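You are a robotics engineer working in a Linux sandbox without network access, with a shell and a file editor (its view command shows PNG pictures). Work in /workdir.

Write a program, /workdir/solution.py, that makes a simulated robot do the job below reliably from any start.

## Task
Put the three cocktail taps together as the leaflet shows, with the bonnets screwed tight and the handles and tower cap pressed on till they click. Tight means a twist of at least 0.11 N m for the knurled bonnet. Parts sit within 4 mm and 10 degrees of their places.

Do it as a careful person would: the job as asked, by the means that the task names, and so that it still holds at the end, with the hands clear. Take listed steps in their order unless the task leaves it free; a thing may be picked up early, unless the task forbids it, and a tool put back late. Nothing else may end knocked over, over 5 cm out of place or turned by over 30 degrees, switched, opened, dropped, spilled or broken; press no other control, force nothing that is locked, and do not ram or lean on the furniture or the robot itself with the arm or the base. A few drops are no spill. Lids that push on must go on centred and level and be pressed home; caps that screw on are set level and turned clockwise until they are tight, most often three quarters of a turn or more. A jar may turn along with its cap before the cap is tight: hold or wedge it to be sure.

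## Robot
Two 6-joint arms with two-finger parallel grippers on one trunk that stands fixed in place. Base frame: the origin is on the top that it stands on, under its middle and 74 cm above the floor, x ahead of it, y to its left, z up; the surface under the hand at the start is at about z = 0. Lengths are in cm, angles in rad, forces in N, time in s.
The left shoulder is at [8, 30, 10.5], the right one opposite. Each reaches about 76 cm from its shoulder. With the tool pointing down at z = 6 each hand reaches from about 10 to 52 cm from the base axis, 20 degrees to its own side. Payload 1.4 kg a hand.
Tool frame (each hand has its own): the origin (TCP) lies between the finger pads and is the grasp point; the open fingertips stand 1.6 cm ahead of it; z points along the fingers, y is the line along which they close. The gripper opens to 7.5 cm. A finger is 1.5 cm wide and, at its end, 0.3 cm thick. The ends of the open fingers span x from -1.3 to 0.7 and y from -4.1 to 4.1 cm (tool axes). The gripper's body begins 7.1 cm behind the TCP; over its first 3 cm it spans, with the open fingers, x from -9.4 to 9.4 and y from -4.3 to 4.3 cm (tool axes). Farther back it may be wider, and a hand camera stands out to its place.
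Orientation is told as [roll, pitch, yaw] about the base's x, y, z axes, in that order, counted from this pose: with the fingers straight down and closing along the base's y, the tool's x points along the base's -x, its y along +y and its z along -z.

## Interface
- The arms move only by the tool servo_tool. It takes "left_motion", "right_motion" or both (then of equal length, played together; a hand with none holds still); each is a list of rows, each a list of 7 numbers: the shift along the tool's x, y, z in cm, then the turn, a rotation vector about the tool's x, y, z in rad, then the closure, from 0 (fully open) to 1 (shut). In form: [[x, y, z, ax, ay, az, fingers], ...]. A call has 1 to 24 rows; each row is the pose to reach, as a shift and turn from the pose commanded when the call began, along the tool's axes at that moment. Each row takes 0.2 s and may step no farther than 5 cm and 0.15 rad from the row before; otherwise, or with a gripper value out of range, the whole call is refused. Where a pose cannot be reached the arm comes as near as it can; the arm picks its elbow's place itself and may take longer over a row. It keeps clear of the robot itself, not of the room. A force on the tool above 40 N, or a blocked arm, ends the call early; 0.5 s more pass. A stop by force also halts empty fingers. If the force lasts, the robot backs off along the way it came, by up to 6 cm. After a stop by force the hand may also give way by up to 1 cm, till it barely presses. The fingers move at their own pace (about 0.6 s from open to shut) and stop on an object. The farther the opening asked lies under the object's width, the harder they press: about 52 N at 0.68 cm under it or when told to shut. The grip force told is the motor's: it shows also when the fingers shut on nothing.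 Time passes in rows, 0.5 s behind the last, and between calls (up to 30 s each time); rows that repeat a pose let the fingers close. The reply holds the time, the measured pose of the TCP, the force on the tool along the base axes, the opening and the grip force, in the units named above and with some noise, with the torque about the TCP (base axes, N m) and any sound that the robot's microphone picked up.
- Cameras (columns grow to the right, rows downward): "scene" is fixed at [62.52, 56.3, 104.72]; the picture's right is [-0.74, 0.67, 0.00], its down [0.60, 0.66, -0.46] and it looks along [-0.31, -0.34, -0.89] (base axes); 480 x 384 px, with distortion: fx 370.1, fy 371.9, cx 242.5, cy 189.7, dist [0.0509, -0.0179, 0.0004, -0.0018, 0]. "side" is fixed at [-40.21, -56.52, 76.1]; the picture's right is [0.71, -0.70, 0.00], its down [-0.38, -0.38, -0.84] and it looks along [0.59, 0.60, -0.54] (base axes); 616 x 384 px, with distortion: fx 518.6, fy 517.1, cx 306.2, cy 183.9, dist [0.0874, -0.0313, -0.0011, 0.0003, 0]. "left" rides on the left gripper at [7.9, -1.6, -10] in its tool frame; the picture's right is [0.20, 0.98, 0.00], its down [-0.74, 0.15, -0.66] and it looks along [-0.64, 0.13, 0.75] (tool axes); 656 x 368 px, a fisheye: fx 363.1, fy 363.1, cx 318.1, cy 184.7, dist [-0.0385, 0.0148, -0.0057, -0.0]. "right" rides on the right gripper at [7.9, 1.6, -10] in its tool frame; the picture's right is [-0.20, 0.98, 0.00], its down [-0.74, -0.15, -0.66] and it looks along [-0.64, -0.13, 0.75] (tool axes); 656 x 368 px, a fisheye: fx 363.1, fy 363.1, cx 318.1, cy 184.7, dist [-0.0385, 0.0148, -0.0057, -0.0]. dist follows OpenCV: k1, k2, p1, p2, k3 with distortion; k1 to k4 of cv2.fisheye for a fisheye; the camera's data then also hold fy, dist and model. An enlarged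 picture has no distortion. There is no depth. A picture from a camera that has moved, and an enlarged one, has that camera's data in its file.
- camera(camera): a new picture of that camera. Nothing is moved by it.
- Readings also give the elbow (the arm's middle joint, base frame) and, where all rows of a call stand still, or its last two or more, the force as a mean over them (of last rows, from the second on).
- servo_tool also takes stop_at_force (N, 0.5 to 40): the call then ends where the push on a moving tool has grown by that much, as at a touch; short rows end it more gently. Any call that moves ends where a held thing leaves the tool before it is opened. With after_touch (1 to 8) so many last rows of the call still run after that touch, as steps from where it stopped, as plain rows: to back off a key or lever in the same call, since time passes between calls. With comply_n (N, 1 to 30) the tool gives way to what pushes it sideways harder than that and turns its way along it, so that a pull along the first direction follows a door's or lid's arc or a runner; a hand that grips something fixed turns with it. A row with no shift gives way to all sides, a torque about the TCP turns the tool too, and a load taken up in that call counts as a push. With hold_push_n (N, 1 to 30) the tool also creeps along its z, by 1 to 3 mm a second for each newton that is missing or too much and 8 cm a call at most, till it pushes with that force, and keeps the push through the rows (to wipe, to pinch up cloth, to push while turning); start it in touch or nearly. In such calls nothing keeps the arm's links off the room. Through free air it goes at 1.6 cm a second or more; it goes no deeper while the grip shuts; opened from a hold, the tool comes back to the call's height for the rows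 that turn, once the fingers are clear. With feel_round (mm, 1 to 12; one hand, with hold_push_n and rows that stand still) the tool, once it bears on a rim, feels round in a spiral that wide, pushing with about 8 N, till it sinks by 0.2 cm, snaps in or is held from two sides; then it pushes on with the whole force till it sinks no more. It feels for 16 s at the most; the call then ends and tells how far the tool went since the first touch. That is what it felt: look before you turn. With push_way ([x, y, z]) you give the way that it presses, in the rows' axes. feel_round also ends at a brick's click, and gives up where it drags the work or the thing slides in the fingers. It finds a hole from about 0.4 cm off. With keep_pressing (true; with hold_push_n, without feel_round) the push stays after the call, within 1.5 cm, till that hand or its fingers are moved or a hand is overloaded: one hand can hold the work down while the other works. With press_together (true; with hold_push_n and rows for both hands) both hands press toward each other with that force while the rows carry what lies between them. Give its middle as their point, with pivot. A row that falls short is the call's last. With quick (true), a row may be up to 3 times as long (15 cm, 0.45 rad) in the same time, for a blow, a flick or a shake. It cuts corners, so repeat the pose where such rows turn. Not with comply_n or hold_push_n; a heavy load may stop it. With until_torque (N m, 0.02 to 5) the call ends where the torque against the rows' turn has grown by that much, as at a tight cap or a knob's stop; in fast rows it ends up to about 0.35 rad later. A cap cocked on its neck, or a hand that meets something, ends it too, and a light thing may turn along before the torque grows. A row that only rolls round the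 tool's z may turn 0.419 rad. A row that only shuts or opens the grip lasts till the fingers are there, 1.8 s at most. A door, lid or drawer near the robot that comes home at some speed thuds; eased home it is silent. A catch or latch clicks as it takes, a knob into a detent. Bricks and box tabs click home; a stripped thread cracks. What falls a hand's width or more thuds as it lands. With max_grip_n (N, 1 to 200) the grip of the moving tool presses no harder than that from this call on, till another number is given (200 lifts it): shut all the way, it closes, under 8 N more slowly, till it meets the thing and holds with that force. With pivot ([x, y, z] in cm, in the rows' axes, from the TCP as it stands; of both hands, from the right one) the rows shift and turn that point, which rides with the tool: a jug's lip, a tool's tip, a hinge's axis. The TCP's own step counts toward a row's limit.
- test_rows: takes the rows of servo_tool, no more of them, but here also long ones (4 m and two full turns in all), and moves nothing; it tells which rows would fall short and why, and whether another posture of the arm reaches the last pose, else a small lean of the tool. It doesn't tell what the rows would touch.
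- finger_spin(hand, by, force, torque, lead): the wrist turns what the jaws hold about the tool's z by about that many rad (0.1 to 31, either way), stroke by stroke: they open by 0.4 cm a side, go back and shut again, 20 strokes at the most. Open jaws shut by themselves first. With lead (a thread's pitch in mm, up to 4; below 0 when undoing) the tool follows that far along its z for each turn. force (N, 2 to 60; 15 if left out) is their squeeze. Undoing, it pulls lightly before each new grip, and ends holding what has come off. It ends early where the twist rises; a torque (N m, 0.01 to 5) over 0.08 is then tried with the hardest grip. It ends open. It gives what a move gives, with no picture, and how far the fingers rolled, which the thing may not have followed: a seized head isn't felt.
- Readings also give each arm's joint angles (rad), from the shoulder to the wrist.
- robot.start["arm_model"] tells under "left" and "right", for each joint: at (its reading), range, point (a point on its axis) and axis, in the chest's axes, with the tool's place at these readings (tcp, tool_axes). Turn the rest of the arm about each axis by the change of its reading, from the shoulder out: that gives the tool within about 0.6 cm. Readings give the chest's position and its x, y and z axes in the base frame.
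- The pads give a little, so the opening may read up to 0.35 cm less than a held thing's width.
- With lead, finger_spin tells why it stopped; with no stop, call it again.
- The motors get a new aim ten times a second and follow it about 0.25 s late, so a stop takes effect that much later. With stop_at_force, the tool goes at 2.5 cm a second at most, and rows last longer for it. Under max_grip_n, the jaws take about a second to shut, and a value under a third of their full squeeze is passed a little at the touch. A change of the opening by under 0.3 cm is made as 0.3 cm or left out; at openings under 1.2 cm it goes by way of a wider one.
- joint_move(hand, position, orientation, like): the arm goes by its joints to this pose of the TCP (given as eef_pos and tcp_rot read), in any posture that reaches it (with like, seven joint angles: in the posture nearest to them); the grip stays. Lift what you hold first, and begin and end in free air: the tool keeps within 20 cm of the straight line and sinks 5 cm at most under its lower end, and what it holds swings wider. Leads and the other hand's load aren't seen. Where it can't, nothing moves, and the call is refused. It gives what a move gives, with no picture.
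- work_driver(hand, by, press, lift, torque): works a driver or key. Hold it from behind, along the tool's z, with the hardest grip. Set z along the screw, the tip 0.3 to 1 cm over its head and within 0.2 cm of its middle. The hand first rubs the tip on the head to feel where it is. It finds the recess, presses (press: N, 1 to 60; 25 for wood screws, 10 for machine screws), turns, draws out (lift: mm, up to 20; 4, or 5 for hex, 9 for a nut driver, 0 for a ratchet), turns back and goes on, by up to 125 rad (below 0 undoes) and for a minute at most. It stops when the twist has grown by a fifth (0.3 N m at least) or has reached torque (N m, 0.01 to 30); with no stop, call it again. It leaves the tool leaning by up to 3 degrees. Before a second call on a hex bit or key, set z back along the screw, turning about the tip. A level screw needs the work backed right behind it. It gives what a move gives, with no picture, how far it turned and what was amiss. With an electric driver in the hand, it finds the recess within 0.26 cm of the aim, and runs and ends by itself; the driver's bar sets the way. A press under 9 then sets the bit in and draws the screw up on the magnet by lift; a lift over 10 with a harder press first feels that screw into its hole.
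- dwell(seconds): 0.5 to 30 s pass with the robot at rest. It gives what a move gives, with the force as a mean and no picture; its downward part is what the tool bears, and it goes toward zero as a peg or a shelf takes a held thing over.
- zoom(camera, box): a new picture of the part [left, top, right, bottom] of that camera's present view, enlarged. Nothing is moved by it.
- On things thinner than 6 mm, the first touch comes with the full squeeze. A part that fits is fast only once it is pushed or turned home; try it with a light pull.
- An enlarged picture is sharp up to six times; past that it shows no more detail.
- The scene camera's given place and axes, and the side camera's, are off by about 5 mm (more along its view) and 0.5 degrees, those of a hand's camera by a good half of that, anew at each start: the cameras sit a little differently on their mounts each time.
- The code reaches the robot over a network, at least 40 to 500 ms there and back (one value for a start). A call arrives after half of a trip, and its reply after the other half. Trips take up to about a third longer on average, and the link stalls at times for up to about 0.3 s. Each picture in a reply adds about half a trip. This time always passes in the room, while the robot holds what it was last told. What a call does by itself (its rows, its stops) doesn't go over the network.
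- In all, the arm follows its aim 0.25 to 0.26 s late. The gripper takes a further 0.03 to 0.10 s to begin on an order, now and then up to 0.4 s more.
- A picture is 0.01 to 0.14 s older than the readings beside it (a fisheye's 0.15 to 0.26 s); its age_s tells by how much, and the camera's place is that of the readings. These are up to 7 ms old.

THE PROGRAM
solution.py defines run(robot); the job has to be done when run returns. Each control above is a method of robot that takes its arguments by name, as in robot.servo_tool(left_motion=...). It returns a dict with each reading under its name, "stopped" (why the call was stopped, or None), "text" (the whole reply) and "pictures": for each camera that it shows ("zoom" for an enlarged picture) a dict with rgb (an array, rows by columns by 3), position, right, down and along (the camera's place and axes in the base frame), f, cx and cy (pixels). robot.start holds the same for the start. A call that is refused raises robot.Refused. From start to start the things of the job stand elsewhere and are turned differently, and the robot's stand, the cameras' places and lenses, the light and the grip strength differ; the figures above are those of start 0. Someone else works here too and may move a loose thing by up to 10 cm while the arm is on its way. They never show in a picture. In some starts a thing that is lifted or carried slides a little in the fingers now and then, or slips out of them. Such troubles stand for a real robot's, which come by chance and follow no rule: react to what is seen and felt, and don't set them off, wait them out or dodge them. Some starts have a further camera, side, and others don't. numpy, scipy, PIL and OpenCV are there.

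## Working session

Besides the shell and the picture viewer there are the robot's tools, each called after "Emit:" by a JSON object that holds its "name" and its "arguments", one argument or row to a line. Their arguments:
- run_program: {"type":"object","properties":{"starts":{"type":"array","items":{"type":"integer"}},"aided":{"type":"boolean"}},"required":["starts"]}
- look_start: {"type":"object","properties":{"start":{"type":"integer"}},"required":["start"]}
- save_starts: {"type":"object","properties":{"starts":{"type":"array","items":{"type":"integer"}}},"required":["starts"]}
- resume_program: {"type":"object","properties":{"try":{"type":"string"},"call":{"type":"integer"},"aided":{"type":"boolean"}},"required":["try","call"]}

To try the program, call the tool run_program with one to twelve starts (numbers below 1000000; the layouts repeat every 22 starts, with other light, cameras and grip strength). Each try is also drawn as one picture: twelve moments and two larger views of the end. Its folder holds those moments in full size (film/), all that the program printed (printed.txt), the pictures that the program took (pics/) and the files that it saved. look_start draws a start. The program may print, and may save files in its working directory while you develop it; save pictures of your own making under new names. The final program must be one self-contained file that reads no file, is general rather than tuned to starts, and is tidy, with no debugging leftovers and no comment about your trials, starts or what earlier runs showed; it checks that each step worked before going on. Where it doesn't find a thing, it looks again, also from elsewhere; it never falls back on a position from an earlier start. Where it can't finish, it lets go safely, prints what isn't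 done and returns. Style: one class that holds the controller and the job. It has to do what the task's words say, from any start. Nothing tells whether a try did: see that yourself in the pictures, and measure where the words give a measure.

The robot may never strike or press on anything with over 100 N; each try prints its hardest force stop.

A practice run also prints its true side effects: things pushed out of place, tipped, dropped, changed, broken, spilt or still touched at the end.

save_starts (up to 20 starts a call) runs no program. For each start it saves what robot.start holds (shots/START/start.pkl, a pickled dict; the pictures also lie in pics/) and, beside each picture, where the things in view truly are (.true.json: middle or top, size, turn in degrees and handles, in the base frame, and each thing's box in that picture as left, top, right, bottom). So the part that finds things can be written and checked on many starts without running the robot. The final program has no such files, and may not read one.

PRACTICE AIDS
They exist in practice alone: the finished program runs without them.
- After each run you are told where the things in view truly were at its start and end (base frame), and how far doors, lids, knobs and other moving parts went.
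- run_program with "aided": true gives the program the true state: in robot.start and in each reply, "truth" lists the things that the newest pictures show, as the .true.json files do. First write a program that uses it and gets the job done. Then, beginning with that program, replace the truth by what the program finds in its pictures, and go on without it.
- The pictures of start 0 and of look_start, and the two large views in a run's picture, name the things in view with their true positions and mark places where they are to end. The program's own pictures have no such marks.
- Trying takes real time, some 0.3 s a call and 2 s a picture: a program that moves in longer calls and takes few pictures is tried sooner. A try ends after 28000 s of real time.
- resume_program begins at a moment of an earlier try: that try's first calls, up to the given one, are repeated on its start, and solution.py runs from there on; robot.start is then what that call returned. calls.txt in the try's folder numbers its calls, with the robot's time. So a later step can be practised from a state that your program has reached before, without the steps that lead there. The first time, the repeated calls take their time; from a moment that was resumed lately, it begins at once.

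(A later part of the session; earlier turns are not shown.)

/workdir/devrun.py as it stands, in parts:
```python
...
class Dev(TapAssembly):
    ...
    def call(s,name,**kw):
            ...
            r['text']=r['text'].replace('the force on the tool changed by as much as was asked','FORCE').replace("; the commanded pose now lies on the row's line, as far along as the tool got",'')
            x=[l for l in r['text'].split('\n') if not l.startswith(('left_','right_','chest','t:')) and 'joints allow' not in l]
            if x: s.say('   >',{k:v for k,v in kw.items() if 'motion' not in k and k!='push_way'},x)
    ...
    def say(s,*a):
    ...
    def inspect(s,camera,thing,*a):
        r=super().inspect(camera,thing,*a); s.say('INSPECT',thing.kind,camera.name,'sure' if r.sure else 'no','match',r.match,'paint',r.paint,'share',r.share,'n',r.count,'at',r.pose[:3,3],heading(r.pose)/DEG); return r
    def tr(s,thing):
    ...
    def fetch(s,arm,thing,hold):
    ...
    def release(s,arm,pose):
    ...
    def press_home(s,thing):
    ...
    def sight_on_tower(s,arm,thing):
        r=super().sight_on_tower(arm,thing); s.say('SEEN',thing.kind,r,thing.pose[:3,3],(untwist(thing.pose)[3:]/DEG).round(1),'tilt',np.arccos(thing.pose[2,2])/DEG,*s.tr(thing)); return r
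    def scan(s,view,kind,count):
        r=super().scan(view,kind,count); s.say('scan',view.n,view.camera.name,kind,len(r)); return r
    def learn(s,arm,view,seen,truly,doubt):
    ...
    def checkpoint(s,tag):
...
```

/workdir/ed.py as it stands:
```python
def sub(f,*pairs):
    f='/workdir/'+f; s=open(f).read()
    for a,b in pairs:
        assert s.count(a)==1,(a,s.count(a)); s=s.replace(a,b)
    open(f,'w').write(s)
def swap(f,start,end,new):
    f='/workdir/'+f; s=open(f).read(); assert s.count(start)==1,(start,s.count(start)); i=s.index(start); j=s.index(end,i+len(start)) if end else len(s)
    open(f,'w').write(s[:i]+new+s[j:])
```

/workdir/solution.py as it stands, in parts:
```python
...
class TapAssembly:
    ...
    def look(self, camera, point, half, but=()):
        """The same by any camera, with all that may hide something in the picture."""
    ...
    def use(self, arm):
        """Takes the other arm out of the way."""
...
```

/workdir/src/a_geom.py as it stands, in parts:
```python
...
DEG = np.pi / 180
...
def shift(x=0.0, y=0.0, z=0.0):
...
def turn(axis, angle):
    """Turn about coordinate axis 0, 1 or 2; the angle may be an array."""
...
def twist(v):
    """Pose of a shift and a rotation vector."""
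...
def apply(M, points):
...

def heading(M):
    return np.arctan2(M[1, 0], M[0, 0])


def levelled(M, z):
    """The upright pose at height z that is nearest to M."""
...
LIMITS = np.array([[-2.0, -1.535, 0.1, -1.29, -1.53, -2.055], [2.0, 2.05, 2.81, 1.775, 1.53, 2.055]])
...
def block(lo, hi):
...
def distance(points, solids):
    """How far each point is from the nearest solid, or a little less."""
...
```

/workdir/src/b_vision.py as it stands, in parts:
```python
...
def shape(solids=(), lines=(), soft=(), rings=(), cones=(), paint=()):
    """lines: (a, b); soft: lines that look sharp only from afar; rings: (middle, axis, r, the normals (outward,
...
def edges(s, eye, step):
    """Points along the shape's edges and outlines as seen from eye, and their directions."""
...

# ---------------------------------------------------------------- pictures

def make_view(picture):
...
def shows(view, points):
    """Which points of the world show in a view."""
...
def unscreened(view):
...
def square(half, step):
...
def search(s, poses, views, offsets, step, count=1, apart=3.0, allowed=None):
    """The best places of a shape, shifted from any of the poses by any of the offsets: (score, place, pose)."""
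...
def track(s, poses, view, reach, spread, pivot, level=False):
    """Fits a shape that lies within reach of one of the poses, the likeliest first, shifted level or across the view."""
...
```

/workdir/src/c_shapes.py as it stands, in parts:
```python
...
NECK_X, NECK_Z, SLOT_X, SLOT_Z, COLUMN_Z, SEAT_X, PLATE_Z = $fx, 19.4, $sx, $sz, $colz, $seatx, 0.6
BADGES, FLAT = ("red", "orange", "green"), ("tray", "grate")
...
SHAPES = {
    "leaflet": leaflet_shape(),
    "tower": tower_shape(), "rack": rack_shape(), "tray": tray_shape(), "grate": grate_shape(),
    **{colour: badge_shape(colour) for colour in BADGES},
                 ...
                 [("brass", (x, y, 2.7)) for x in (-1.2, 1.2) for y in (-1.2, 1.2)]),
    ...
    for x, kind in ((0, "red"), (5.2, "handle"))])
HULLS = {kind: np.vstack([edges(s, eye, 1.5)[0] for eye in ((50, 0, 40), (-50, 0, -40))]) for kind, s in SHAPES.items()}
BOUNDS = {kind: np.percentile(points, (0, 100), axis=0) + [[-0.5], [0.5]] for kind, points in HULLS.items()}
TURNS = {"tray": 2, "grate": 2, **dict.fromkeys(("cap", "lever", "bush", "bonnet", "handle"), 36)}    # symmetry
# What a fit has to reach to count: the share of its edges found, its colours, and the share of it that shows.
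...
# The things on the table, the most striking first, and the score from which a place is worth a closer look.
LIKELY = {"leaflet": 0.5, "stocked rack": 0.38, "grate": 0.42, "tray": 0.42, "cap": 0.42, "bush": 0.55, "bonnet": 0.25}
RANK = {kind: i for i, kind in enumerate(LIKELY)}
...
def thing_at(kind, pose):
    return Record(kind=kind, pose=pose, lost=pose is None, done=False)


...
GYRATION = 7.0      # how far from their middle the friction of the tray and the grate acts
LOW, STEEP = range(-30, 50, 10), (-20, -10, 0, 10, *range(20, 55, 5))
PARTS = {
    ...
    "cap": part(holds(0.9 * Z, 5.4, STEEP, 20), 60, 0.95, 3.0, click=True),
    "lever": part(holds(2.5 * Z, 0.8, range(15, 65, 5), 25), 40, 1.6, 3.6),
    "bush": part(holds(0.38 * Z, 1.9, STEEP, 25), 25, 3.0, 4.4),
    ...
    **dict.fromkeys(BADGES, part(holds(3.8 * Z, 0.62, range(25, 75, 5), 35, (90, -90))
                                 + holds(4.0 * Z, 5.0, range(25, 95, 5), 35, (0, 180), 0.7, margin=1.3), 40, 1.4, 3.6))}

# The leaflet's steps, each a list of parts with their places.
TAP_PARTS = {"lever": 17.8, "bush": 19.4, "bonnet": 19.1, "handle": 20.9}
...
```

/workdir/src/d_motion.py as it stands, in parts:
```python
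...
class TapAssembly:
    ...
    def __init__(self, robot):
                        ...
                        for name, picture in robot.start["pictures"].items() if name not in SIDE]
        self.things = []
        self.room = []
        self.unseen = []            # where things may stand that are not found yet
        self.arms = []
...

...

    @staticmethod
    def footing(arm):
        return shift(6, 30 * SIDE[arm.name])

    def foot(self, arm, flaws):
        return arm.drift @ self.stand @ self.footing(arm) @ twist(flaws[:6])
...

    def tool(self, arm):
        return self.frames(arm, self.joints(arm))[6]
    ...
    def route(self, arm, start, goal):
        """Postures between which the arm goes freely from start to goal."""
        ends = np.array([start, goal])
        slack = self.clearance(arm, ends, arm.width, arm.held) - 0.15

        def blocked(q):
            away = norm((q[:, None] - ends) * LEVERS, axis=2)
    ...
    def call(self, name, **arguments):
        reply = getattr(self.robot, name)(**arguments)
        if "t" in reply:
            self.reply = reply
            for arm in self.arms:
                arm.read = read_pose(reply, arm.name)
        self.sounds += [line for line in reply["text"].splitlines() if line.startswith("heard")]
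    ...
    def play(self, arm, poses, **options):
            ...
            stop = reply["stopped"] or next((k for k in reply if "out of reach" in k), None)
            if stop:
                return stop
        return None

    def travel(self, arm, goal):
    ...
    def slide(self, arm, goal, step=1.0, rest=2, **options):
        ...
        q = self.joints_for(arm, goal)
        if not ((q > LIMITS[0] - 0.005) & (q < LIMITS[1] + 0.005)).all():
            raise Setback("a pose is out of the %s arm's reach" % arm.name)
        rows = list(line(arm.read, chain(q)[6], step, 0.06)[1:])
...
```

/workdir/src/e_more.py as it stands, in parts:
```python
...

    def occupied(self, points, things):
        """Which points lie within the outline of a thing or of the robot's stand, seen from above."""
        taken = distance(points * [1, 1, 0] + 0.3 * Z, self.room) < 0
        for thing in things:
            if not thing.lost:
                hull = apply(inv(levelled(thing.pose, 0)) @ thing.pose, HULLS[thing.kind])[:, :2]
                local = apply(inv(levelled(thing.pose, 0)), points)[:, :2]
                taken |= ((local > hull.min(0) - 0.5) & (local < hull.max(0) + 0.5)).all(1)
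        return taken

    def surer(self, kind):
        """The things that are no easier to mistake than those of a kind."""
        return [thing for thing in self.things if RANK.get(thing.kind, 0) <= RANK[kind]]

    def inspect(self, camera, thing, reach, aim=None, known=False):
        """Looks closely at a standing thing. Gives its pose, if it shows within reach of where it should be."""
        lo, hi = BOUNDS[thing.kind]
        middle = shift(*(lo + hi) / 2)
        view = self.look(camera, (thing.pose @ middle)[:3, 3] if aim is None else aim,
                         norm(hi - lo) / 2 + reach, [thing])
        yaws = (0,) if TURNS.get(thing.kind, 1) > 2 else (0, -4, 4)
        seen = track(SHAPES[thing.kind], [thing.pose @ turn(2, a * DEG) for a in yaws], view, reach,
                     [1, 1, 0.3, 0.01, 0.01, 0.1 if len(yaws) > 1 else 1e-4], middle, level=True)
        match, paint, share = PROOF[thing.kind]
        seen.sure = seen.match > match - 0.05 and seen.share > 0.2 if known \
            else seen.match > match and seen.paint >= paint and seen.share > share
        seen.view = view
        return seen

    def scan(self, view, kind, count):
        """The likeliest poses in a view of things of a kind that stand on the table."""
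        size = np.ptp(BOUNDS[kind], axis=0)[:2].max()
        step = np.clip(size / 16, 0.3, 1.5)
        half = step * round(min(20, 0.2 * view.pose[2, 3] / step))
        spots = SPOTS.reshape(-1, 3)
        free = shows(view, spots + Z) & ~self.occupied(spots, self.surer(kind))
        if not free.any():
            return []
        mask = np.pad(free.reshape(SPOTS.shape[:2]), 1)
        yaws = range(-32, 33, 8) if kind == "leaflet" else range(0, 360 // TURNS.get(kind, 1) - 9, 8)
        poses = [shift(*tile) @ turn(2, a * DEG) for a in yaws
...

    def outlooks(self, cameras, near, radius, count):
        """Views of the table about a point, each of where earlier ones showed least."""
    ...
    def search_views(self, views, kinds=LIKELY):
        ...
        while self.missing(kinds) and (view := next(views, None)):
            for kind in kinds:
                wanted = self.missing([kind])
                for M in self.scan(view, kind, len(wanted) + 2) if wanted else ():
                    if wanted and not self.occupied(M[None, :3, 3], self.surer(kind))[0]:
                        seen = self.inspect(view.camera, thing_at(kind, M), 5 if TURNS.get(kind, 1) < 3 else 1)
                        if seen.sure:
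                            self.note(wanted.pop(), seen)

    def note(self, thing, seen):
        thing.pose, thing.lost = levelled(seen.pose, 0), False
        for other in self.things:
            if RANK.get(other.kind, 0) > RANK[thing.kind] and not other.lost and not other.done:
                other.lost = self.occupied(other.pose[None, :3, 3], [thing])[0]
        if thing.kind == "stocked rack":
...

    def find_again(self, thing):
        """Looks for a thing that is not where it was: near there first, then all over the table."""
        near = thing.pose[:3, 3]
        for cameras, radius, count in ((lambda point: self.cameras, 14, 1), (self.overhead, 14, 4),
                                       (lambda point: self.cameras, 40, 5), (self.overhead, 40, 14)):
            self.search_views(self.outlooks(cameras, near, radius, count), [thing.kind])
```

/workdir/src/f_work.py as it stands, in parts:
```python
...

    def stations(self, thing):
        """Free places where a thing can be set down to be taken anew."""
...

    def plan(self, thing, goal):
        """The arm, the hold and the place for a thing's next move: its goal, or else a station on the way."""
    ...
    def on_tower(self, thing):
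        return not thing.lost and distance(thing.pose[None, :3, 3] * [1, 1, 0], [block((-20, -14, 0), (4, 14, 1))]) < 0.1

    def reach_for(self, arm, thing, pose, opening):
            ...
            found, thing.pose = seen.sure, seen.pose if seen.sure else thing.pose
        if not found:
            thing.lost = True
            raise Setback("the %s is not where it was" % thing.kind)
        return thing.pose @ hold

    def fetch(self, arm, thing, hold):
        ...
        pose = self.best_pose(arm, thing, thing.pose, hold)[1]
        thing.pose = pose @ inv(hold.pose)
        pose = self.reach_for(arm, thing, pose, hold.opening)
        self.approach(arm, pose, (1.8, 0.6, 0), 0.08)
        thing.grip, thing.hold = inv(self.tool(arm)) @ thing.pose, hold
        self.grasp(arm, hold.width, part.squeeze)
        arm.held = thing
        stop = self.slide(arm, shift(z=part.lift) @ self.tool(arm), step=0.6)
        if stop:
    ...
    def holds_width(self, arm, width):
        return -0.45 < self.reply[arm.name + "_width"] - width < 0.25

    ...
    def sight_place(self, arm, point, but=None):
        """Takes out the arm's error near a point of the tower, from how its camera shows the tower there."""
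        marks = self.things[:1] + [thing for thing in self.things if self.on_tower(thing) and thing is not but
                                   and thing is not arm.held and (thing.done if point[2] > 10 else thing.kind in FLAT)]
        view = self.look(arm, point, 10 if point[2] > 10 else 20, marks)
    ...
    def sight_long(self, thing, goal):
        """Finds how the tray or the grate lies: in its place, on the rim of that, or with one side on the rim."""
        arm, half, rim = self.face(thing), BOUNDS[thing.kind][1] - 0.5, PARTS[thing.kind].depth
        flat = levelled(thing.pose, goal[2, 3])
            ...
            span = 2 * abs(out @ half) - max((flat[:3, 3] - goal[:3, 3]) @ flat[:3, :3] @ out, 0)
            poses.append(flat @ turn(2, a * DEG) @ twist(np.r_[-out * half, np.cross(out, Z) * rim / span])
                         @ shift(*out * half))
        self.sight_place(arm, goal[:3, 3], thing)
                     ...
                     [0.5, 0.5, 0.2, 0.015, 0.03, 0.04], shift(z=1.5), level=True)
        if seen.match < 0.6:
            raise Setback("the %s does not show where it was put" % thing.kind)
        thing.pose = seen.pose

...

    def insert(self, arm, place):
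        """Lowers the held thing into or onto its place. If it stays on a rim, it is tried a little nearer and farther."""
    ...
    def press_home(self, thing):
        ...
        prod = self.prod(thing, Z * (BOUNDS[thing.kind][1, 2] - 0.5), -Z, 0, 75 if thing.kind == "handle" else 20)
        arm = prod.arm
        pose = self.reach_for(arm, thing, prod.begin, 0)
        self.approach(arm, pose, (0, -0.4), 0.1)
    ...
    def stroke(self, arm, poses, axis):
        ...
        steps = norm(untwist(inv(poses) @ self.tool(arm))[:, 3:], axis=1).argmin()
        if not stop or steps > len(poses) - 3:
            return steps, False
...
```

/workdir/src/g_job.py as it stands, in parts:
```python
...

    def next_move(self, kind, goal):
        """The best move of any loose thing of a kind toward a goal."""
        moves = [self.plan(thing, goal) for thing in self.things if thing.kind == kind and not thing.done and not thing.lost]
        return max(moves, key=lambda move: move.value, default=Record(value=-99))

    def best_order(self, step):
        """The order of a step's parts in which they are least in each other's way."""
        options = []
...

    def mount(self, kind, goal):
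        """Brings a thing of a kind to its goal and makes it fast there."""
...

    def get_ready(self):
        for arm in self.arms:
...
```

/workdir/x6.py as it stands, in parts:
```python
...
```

View /workdir/runs/030_start1/film.png

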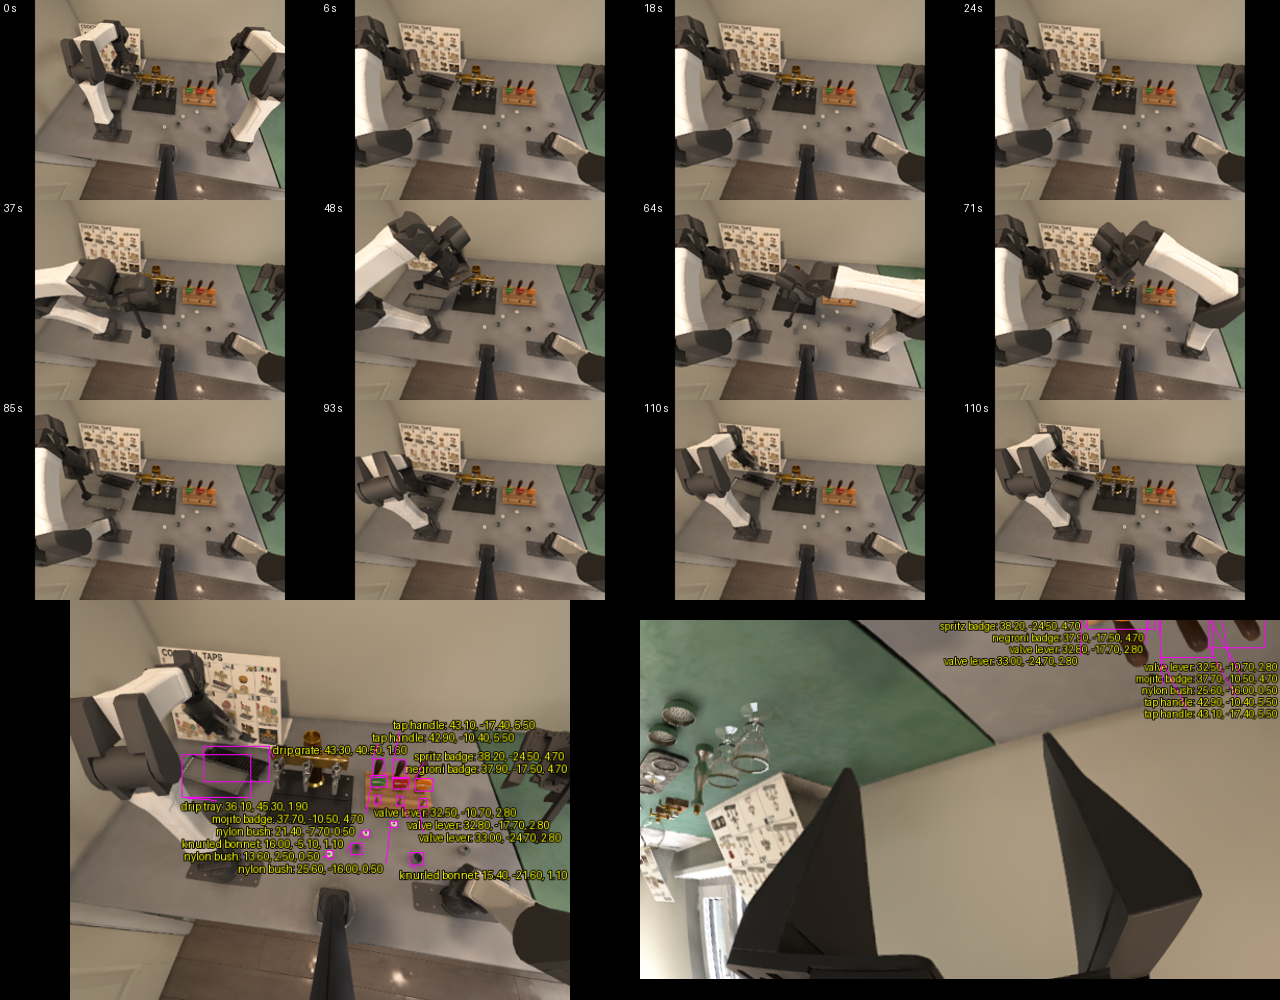

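```bash
cd /workdir && grep -h "stopped in\|stopped" runs/02[5-9]*/log.txt | sed 's/.*stopped in row [0-9]* ([a-z]* hand)://' | cut -c1-150 | sed 's/[0-9.]\+/N/g' | sort | uniq -c | sort -rn | head; cp -r src old/src_030; cat > e1.py <<'E'
from ed import sub, swap
sub('src/c_shapes.py',
('''HULLS = {kind: np.vstack([edges(s, eye, 1.5)[0] for eye in ((50, 0, 40), (-50, 0, -40))]) for kind, s in SHAPES.items()}
BOUNDS = {kind: np.percentile(points, (0, 100), axis=0) + [[-0.5], [0.5]] for kind, points in HULLS.items()}
''','''HULLS = {kind: hull(s, 1.5) for kind, s in SHAPES.items()}
BOUNDS = {kind: np.percentile(hull(s, 0.2), (0, 100), axis=0) + [[-0.5], [0.5]] for kind, s in SHAPES.items()}
# How a thing may lie once it has fallen, and how high the tops are on which it may land.
RESTS = {kind: [toppled(SHAPES[kind], a * DEG) for a in angles] for kind, angles in {
    "tray": (0,), "grate": (0,), "cap": (0, 90, 180), "bonnet": (0, 90, 180), "bush": (0, 90), "lever": (0, 94.4),
    "handle": (0, 86.6), **dict.fromkeys(BADGES, (90, -90))}.items()}
TOPS = {"tower": PLATE_Z, "rack": 1.4, "tray": 0.15, "grate": 1.5}
'''),
('''LIKELY = {"leaflet": 0.5,''','''LIKELY = {"leaflet": 0.5,'''),
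('''    return Record(kind=kind, pose=pose, lost=pose is None, done=False)''','''    return Record(kind=kind, pose=pose, lost=pose is None, fell=False, placed=False, done=False)


def covers(thing, points):
    """Which points lie within the outline of a thing, seen from above."""
    back = inv(levelled(thing.pose, 0))
    outer, local = apply(back @ thing.pose, HULLS[thing.kind])[:, :2], apply(back, points)[:, :2]
    return ((local > outer.min(0) - 0.5) & (local < outer.max(0) + 0.5)).all(1)


def propped(kind, flat, out, slope):
    """The pose of a flat thing with the side that lies toward out raised."""
    half = BOUNDS[kind][1] - 0.5
    return flat @ twist(np.r_[-out * half, np.cross(out, Z) * slope]) @ shift(*out * half)'''),
('''LOW, STEEP = range(-30, 50, 10), (-20, -10, 0, 10, *range(20, 55, 5))''','''LOW, STEEP = range(-30, 50, 10), (-20, -10, 0, 10, *range(20, 55, 5), 60, 70)'''),
('''holds(2.5 * Z, 0.8, range(15, 65, 5), 25)''','''holds(2.5 * Z, 0.8, range(15, 80, 5), 25)'''),
('''                                 + holds(4.0 * Z, 5.0, range(25, 95, 5), 35, (0, 180), 0.7, margin=1.3), 40, 1.4, 3.6))}''',
'''                                 + holds(4.0 * Z, 5.0, range(25, 95, 5), 35, (0, 180), 0.7, margin=1.3)
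                                 + [hold for tilt in (70, 80, 90) for hold in holds(
                                     4.0 * Z, 5.0, [tilt], 35, (0, 180), (tilt - 80) / 70, cost=1)], 40, 1.4, 3.6))}'''),
)
sub('src/b_vision.py',('''# ---------------------------------------------------------------- pictures
''','''def hull(s, step):
    """Points all over the shape."""
    return np.vstack([edges(s, eye, step)[0] for eye in ((50, 0, 40), (-50, 0, -40))] + [c[:2] for c in s.cones])


def toppled(s, angle):
    """The pose of a shape that is tipped over by an angle and lies on the table."""
    return shift(z=-apply(turn(1, angle), hull(s, 0.2))[:, 2].min()) @ turn(1, angle)


# ---------------------------------------------------------------- pictures
'''))
sub('src/a_geom.py',('''def heading(M):
    return np.arctan2(M[1, 0], M[0, 0])
''','''def heading(M):
    return np.arctan2(M[1, 0], M[0, 0]) if abs(M[2, 2]) > 0.7 else np.arctan2(M[1, 2], M[0, 2])
'''))
swap('src/e_more.py','''    def occupied(self''','''    def outlooks(self''','''    def occupied(self, points, things):
        """Which points lie within the outline of a thing or of the robot's stand, seen from above."""
        return np.any([distance(points * [1, 1, 0] + 0.3 * Z, self.room) < 0]
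                      + [covers(thing, points) for thing in things if not thing.lost], 0)

    def floors(self, points, thing):
        """How high a missing thing would lie at each of the points; NaN where it cannot be, or be told from another."""
        heights = np.where(self.occupied(points, []), np.nan, 0)
        for other in self.things:
            if not other.lost and other.pose[2, 3] < 10 and RANK.get(other.kind, 0) <= RANK.get(thing.kind, 99):
                top = other.pose[2, 3] + TOPS.get(other.kind, np.nan) if thing.fell else np.nan
                heights = np.maximum(heights, np.where(covers(other, points), top, 0))
        return np.zeros(len(points)) if thing.fell and thing.kind in FLAT else heights.round(1)

    def inspect(self, camera, thing, reach, aim=None, known=False):
        """Looks closely at a thing. Gives its pose, if it shows within reach of where it should be."""
        lo, hi = BOUNDS[thing.kind]
        middle = shift(*apply(thing.pose, (lo + hi) / 2))
        view = self.look(camera, middle[:3, 3] if aim is None else aim, norm(hi - lo) / 2 + reach, [thing])
        yaws = (0,) if is_round(thing.kind, thing.pose) else (0, -4, 4)
        poses = [middle @ turn(2, a * DEG) @ inv(middle) @ thing.pose for a in yaws]
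        lean = 0.04 if thing.fell else 0.01
        if thing.fell and thing.kind in FLAT and not known:
            poses += [propped(thing.kind, pose, out, rise / abs(out @ (hi - lo)))
                      for pose in poses for out in (X, -X, Y, -Y) for rise in (1, 2, 3)]
        seen = track(SHAPES[thing.kind], poses, view, reach, [1, 1, 0.3, lean, lean, 0.1 if len(yaws) > 1 else 1e-4],
                     inv(thing.pose) @ middle, level=True)
        match, paint, share = PROOF[thing.kind]
        seen.sure = seen.match > match - 0.05 and seen.share > 0.2 if known \\
            else seen.match > match and seen.paint >= paint and seen.share > share
        seen.view = view
        return seen

    def scan(self, view, thing, count):
        """The likeliest poses in a view of a missing thing."""
        kind, spots, found = thing.kind, SPOTS.reshape(-1, 3), []
        size = np.ptp(BOUNDS[kind], axis=0)[:2].max()
        step = np.clip(size / 16, 0.3, 1.5)
        half = step * round(min(20, 0.2 * view.pose[2, 3] / step))
        floors = self.floors(spots, thing)
        floors[~shows(view, spots + np.outer(np.nan_to_num(floors) + 1, Z))] = np.nan
        for floor, rest in product(np.unique(floors[floors > -1]), RESTS[kind] if thing.fell else [np.eye(4)]):
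            mask = np.pad((floors == floor).reshape(SPOTS.shape[:2]), 1)
            yaws = range(-32, 33, 8) if kind == "leaflet" else (0,) if is_round(kind, rest) \\
                else range(0, 171 if kind in FLAT else 353, 8)
            poses = [shift(*tile + floor * Z) @ turn(2, a * DEG) @ rest for a in yaws
                     for tile in np.unique(np.round(spots[floors == floor] / (2 * half)), axis=0) * 2 * half]

            def allowed(places):
                return mask[tuple(np.clip((places[:, :2] - TABLE[0]) / 2 + 1.5, 0, np.add(SPOTS.shape[:2], 1))
                                  .astype(int).T)]

            found += search(SHAPES[kind], poses, [unscreened(view)], square(half, step), step, count,
                            max(2, size / 4), allowed)
        found.sort(key=lambda place: -place[0])
        return [M for score, M, _ in found[:count] if score > (0.2 if thing.fell else LIKELY[kind])]

''')
swap('src/e_more.py','''            for kind in kinds:
                wanted''','''        for other in self.things:
            if RANK''','''            for kind in kinds:
                wanted = self.missing([kind])
                for M in self.scan(view, wanted[-1], len(wanted) + 2) if wanted else ():
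                    if wanted and self.floors(M[None, :3, 3], wanted[-1])[0] > -1:
                        seen = self.inspect(view.camera, Record(**{**vars(wanted[-1]), "pose": M}),
                                            5 if kind in FLAT or kind not in PARTS else 1)
                        if seen.sure:
                            self.note(wanted.pop(), seen)

    def note(self, thing, seen):
        thing.pose, thing.lost = seen.pose if thing.fell else levelled(seen.pose, 0), False
''')
sub('src/e_more.py',('''            if RANK.get(other.kind, 0) > RANK[thing.kind] and not other.lost and not other.done:
                other.lost = self.occupied(other.pose[None, :3, 3], [thing])[0]''','''            if RANK.get(other.kind, 0) > RANK.get(thing.kind, 99) and not (other.lost or other.done or thing.fell):
                other.lost = covers(thing, other.pose[None, :3, 3])[0]'''))
swap('src/e_more.py','''    def find_again(self''',None,'''    def find_again(self, thing):
        """Looks for a thing that is not where it was: there again, near there, then all over the table."""
        near = np.array([-10.0, 0, 0]) if thing.pose is None else thing.pose[:3, 3] * [1, 1, 0]
        if thing.pose is not None and not thing.fell:
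            seen = self.inspect(self.face(thing), thing, 1, None, True)
            if seen.sure:
                thing.pose, thing.lost = seen.pose, False
        for cameras, radius, count in ((self.overhead, 14, 4), (lambda point: self.cameras, 14, 2),
                                       (self.overhead, 40, 14), (lambda point: self.cameras, 40, 5)):
            thing.fell |= thing.kind not in LIKELY and thing.lost
            self.search_views(self.outlooks(cameras, near, radius, count), [thing.kind])
        if thing.lost:
            thing.fell = True
            raise Setback("the %s was not found" % thing.kind)
''')
sub('src/c_shapes.py',('''def covers(thing, points):''','''def is_round(kind, pose):
    """Whether a thing at a pose is the same however it is turned on the table."""
    return TURNS.get(kind, 1) > 2 and abs(pose[2, 2]) > 0.7


def covers(thing, points):'''))
sub('src/d_motion.py',
('''        reply = getattr(self.robot, name)(**arguments)
''','''        try:
            reply = getattr(self.robot, name)(**arguments)
        except self.robot.Refused as refusal:
            raise Setback("the robot refused a call: %s" % refusal) from None
'''),
('''            if stop:
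                return stop
        return None
''','''            if arm.held and self.reply[arm.name + "_width"] < arm.held.hold.width / 2:
                thing, arm.held = arm.held, None
                thing.pose, thing.lost, thing.fell = self.tool(arm) @ thing.grip, True, True
                raise Setback("the %s slipped out of the fingers" % thing.kind)
            if stop:
                return stop
        return None
'''),
('''        ends = np.array([start, goal])
''','''        ends = np.array([start, goal])
        if not self.within_limits(goal):
            raise Setback("a pose is out of the %s arm's reach" % arm.name)
'''),
('''        if not ((q > LIMITS[0] - 0.005) & (q < LIMITS[1] + 0.005)).all():
''','''        if not self.within_limits(q):
'''),
('''    def tool(self, arm):''','''    @staticmethod
    def within_limits(q):
        return ((q > LIMITS[0] - 0.005) & (q < LIMITS[1] + 0.005)).all()

    def tool(self, arm):'''),
('''        self.things = []
''','''        self.things = []
        self.piece = None           # the thing that is being mounted
'''))
swap('src/f_work.py','''    def stations(self''','''    def plan(self''','''    def clear_spots(self, thing):
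        """Free places on the table where a thing can be stood."""
        others = [other for other in self.things if other is not thing]
        spots = apply(self.stand, [(x, y, 0) for x in (22, 32, 42) for y in range(-48, 49, 12)]) * [1, 1, 0]
        places = [shift(*spot) @ turn(2, a * DEG) for spot in spots
                  for a in ((0,) if is_round(thing.kind, np.eye(4)) else (0, 90))]
        margin = np.vstack([HULLS[thing.kind] + 3 * way for way in (X, -X, Y, -Y, 0 * X)])
        return [place for place in places if (place[:2, 3] > TABLE[0] + 4).all()
                and not self.occupied(apply(place, margin), others).any()]

    def stations(self, thing):
        """Free places where a thing can be set down to be taken anew."""
        if thing.kind not in BADGES:
            return self.clear_spots(thing)
        return [place @ turn(2, a * DEG) for _, place in STEPS[3] for a in (0, 180)
                if all(other.lost or norm(other.pose[:3, 3] - place[:3, 3]) > 2 for other in self.things)]

''')
sub('src/f_work.py',
('''        return not thing.lost and distance(thing.pose[None, :3, 3] * [1, 1, 0], [block((-20, -14, 0), (4, 14, 1))]) < 0.1''',
 '''        return not thing.lost and (thing.kind == "tower" or thing.placed or thing.pose[2, 3] > 10)'''),
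('''        marks = self.things[:1] + [thing for thing in self.things if self.on_tower(thing) and thing is not but
''','''        marks = self.things[:1] + [thing for thing in self.things[1:] if self.on_tower(thing) and thing is not but
'''),
('''        if not found:
            thing.lost = True
''','''        if not found:
            thing.lost, thing.fell, thing.placed = True, thing.fell or self.on_tower(thing), False
'''),
('''        self.grasp(arm, hold.width, part.squeeze)
        arm.held = thing
''','''        thing.lost = True
        self.grasp(arm, hold.width, part.squeeze)
        arm.held, thing.lost, thing.placed = thing, False, False
'''),
('''        return -0.45 < self.reply[arm.name + "_width"] - width < 0.25''','''        return -min(0.45, width / 2) < self.reply[arm.name + "_width"] - width < 0.25'''),
('''        arm, half, rim = self.face(thing), BOUNDS''','''        arm, half, rim = self.face(thing), BOUNDS'''),
('''            poses.append(flat @ turn(2, a * DEG) @ twist(np.r_[-out * half, np.cross(out, Z) * rim / span])
                         @ shift(*out * half))''','''            poses.append(propped(thing.kind, flat @ turn(2, a * DEG), out, rim / span))'''),
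('''        if seen.match < 0.6:
            raise Setback("the %s does not show where it was put" % thing.kind)''','''        if seen.match < 0.6:
            thing.lost, thing.fell, thing.placed = True, True, False
            raise Setback("the %s does not show where it was put" % thing.kind)'''),
('''        thing.pose = pose
        self.open_to(arm, thing.hold.opening)''','''        thing.pose, thing.fell = pose, False
        self.open_to(arm, thing.hold.opening)'''),
('''        arm = prod.arm
        pose =''','''        if prod.value < -9:
            raise Setback("no finger gets at the %s to press it" % thing.kind)
        arm = prod.arm
        pose ='''),
('''    def insert(self, arm, place):''','''    def set_aside(self, arm):
        """Stands the held thing on a free spot of the table."""
        thing = arm.held
        hold = Record(**{**vars(thing.hold), "pose": inv(thing.grip)})
        pose = max((self.best_pose(arm, thing, place, hold) for place in self.clear_spots(thing)),
                   key=lambda option: option[0])[1]
        self.use(arm)
        self.travel(arm, self.joints_for(arm, shift(z=3) @ pose))
        self.slide(arm, shift(z=-0.3) @ pose, step=0.3, stop_at_force=10)
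        self.release(arm, pose @ thing.grip)
        thing.lost = thing.fell = True

    def insert(self, arm, place):'''),
('''        if not stop or steps > len(poses) - 3:''','''        if "torque" not in str(stop) or steps > len(poses) - 3:'''),
)
swap('src/g_job.py','''    def next_move(self''','''    def best_order''','''    def next_move(self, kind, goal):
        """The best move toward a goal of the piece in work, or else of any loose thing of a kind."""
        things = [self.piece] if self.piece else [thing for thing in self.things if thing.kind == kind and not thing.done]
        return max((self.plan(thing, goal) for thing in things if not thing.lost), key=lambda move: move.value,
                   default=Record(value=-99))

''')
swap('src/g_job.py','''    def mount(self''','''    def get_ready''','''    def bring(self, kind, goal):
        """Carries a thing of a kind to its goal, by way of stations where it has to be taken anew."""
        for _ in range(4):
            if self.piece and self.piece.placed:
                return
            if not any(arm.held for arm in self.arms):
                move = self.next_move(kind, goal)
                if move.value < -9:
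                    raise Setback("no arm can carry the %s to its place" % kind)
                self.piece, self.piece.move = move.thing, move
                self.fetch(move.arm, move.thing, move.hold)
            self.sounds, move = [], self.piece.move
            self.put(move.arm, move.place)
            self.piece.placed = move.place is goal
        raise Setback("the %s does not get to its place" % kind)

    def check_seat(self, thing, goal):
        """Makes sure that a small thing sits in its place."""
        for arm in (thing.move.arm, None):
            arm = arm or self.face(thing)
            self.sight_place(arm, goal[:3, 3] + Z * PARTS[thing.kind].depth)
            if self.sight_on_tower(arm, thing):
                break
        else:
            thing.lost, thing.fell, thing.placed = True, True, False
            raise Setback("the %s does not show in its place" % thing.kind)
        if thing.pose[2, 3] > goal[2, 3] + 0.7 or thing.pose[2, 2] < np.cos(12 * DEG):
            thing.placed = False
            raise Setback("the %s has not sunk into its place" % thing.kind)
        thing.pose = goal

    def fasten(self, thing, goal):
        part = PARTS[thing.kind]
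        if part.aside:
            self.push_home(thing, goal)
        else:
            self.check_seat(thing, goal)
            if thing.kind == "bonnet":
                self.screw(thing, goal)
            if part.click and not self.clicked():
                self.press_home(thing)
            thing.pose = shift(z=-THREAD * (thing.kind == "bonnet")) @ goal
        thing.done = True

    def recover(self, kind, regrip):
        """After a setback: frees the empty hands, and finds what is missing."""
        for arm in self.arms:
            if arm.held is None and arm.squeeze is not None:
                self.open_to(arm, max(arm.width, self.reply[arm.name + "_width"] + 1))
                self.withdraw(arm)
            elif arm.held and regrip:
                self.set_aside(arm)
        for thing in self.missing([kind]):
            if thing.lost:
                self.find_again(thing)

    def mount(self, kind, goal):
        """Brings a thing of a kind to its goal and makes it fast there."""
        if kind == "grate":
            goal = levelled(next(thing.pose for thing in self.things if thing.kind == "tray"), goal[2, 3])
        for attempt in range(9):
            try:
                self.recover(kind, attempt % 3 == 2)
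                self.bring(kind, goal)
                self.fasten(self.piece, goal)
                self.piece = None
                return
            except Setback as setback:
                self.report(setback)
        raise Setback("the %s could not be mounted" % kind)

    def report(self, setback):
        print("Setback:", setback)

''')
sub('devrun.py',('''    def scan(s,view,kind,count):
        r=super().scan(view,kind,count); s.say('scan',view.n,view.camera.name,kind,len(r)); return r''',
'''    def scan(s,view,thing,count):
        r=super().scan(view,thing,count); s.say('SCAN' if thing.fell else 'scan',view.n,view.camera.name,thing.kind,len(r)); return r
    def report(s,e):
        s.say('SETBACK',e,*(s.tr(s.piece) if s.piece else ())); print(s.px.n,e); s.checkpoint('setback')'''),
('''if not l.startswith(('left_','right_','chest','t:'))''','''if not l.startswith(('left_','right_','chest','t:','head'))'''),
('''r.pose[:3,3],heading(r.pose)/DEG); return r''','''r.pose[:3,3],heading(r.pose)/DEG,'tilt',np.arccos(r.pose[2,2])/DEG); return r'''))
E
python3 e1.py && python3 build.py devrun.py x6.py && python3 - <<'E'
exec(open('/workdir/solution.py').read())
for k in RESTS: print(k,BOUNDS[k].round(2).tolist(),[r[2,3].round(2) for r in RESTS[k]])
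E
```

```text
     24  the force on the tool changed by as much as was asked; the commanded pose now lies on the row's line, as far along as the tool got"]
      8  the torque grew by the amount asked; the commanded pose is now the measured one']
1893 lines
tray [[-5.0, -12.5, -0.35], [5.0, 12.5, 2.7]] [np.float64(-0.15)]
grate [[-4.55, -12.02, -0.5], [4.55, 12.02, 3.65]] [np.float64(0.0)]
cap [[-3.2, -3.2, -0.5], [3.2, 3.2, 3.4]] [np.float64(0.0), np.float64(2.7), np.float64(2.9)]
bonnet [[-1.95, -1.95, -0.5], [1.95, 1.95, 2.7]] [np.float64(0.0), np.float64(1.45), np.float64(2.2)]
bush [[-1.44, -1.45, -0.5], [1.44, 1.45, 1.5]] [np.float64(0.0), np.float64(0.94)]
lever [[-1.14, -1.15, -0.5], [1.14, 1.15, 5.1]] [np.float64(0.0), np.float64(0.74)]
handle [[-1.38, -1.68, -0.5], [1.38, 1.68, 8.7]] [np.float64(0.0), np.float64(0.88)]
red [[-0.81, -2.99, -0.5], [0.81, 2.99, 7.01]] [np.float64(0.31), np.float64(0.31)]
orange [[-0.81, -2.99, -0.5], [0.81, 2.99, 7.01]] [np.float64(0.31), np.float64(0.31)]
green [[-0.81, -2.99, -0.5], [0.81, 2.99, 7.01]] [np.float64(0.31), np.float64(0.31)]
```

```bash
cd /workdir && cat > e1.py <<'E'
from ed import sub, swap
sub('src/b_vision.py',('''((50, 0, 40), (-50, 0, -40))] + [c[:2] for c in s.cones])''','''((50, 0, 40), (0, -50, -40))] + [c[:2] for c in s.cones])'''))
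sub('src/g_job.py',('''        for arm in (thing.move.arm, None):
''','''        for arm in [arm for arm in self.arms if norm((self.tool(arm) - goal)[:3, 3]) < 15] + [None]:
'''))
sub('src/e_more.py',('''        if thing.pose is not None and not thing.fell:
''','''        self.unseen.append(block((-99, -99, 0), (99, 99, 9)))
        if thing.pose is not None and not thing.fell:
'''),('''        if thing.lost:
            thing.fell = True
''','''        self.unseen.pop()
        if thing.lost:
            thing.fell = True
'''))
sub('src/g_job.py',('''        for arm in self.arms:
            if arm.held is None and arm.squeeze''','''        self.unseen = [S for S in self.unseen if S[2, 3] > 10]
        for arm in self.arms:
            if arm.held is None and arm.squeeze'''))
E
python3 e1.py && python3 build.py devrun.py x6.py && python3 - <<'E'
exec(open('/workdir/solution.py').read())
for k in RESTS: print(k,len(HULLS[k]),BOUNDS[k].round(2).tolist(),[float(r[2,3].round(2)) for r in RESTS[k]])
E
```

```text
1896 lines
tray 248 [[-5.0, -12.5, -0.35], [5.0, 12.5, 2.7]] [-0.15]
grate 644 [[-4.55, -12.02, -0.5], [4.55, 12.02, 3.65]] [0.0]
cap 76 [[-3.2, -3.2, -0.5], [3.2, 3.2, 3.4]] [0.0, 2.7, 2.9]
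bonnet 36 [[-1.95, -1.95, -0.5], [1.95, 1.95, 2.7]] [0.0, 1.45, 2.2]
bush 31 [[-1.45, -1.45, -0.5], [1.45, 1.45, 1.5]] [0.0, 0.95]
lever 50 [[-1.15, -1.15, -0.5], [1.15, 1.15, 5.1]] [0.0, 0.74]
handle 63 [[-1.68, -1.68, -0.5], [1.68, 1.68, 8.7]] [0.0, 0.88]
red 46 [[-0.81, -2.99, -0.5], [0.81, 2.99, 7.01]] [0.31, 0.31]
orange 46 [[-0.81, -2.99, -0.5], [0.81, 2.99, 7.01]] [0.31, 0.31]
green 46 [[-0.81, -2.99, -0.5], [0.81, 2.99, 7.01]] [0.31, 0.31]
```

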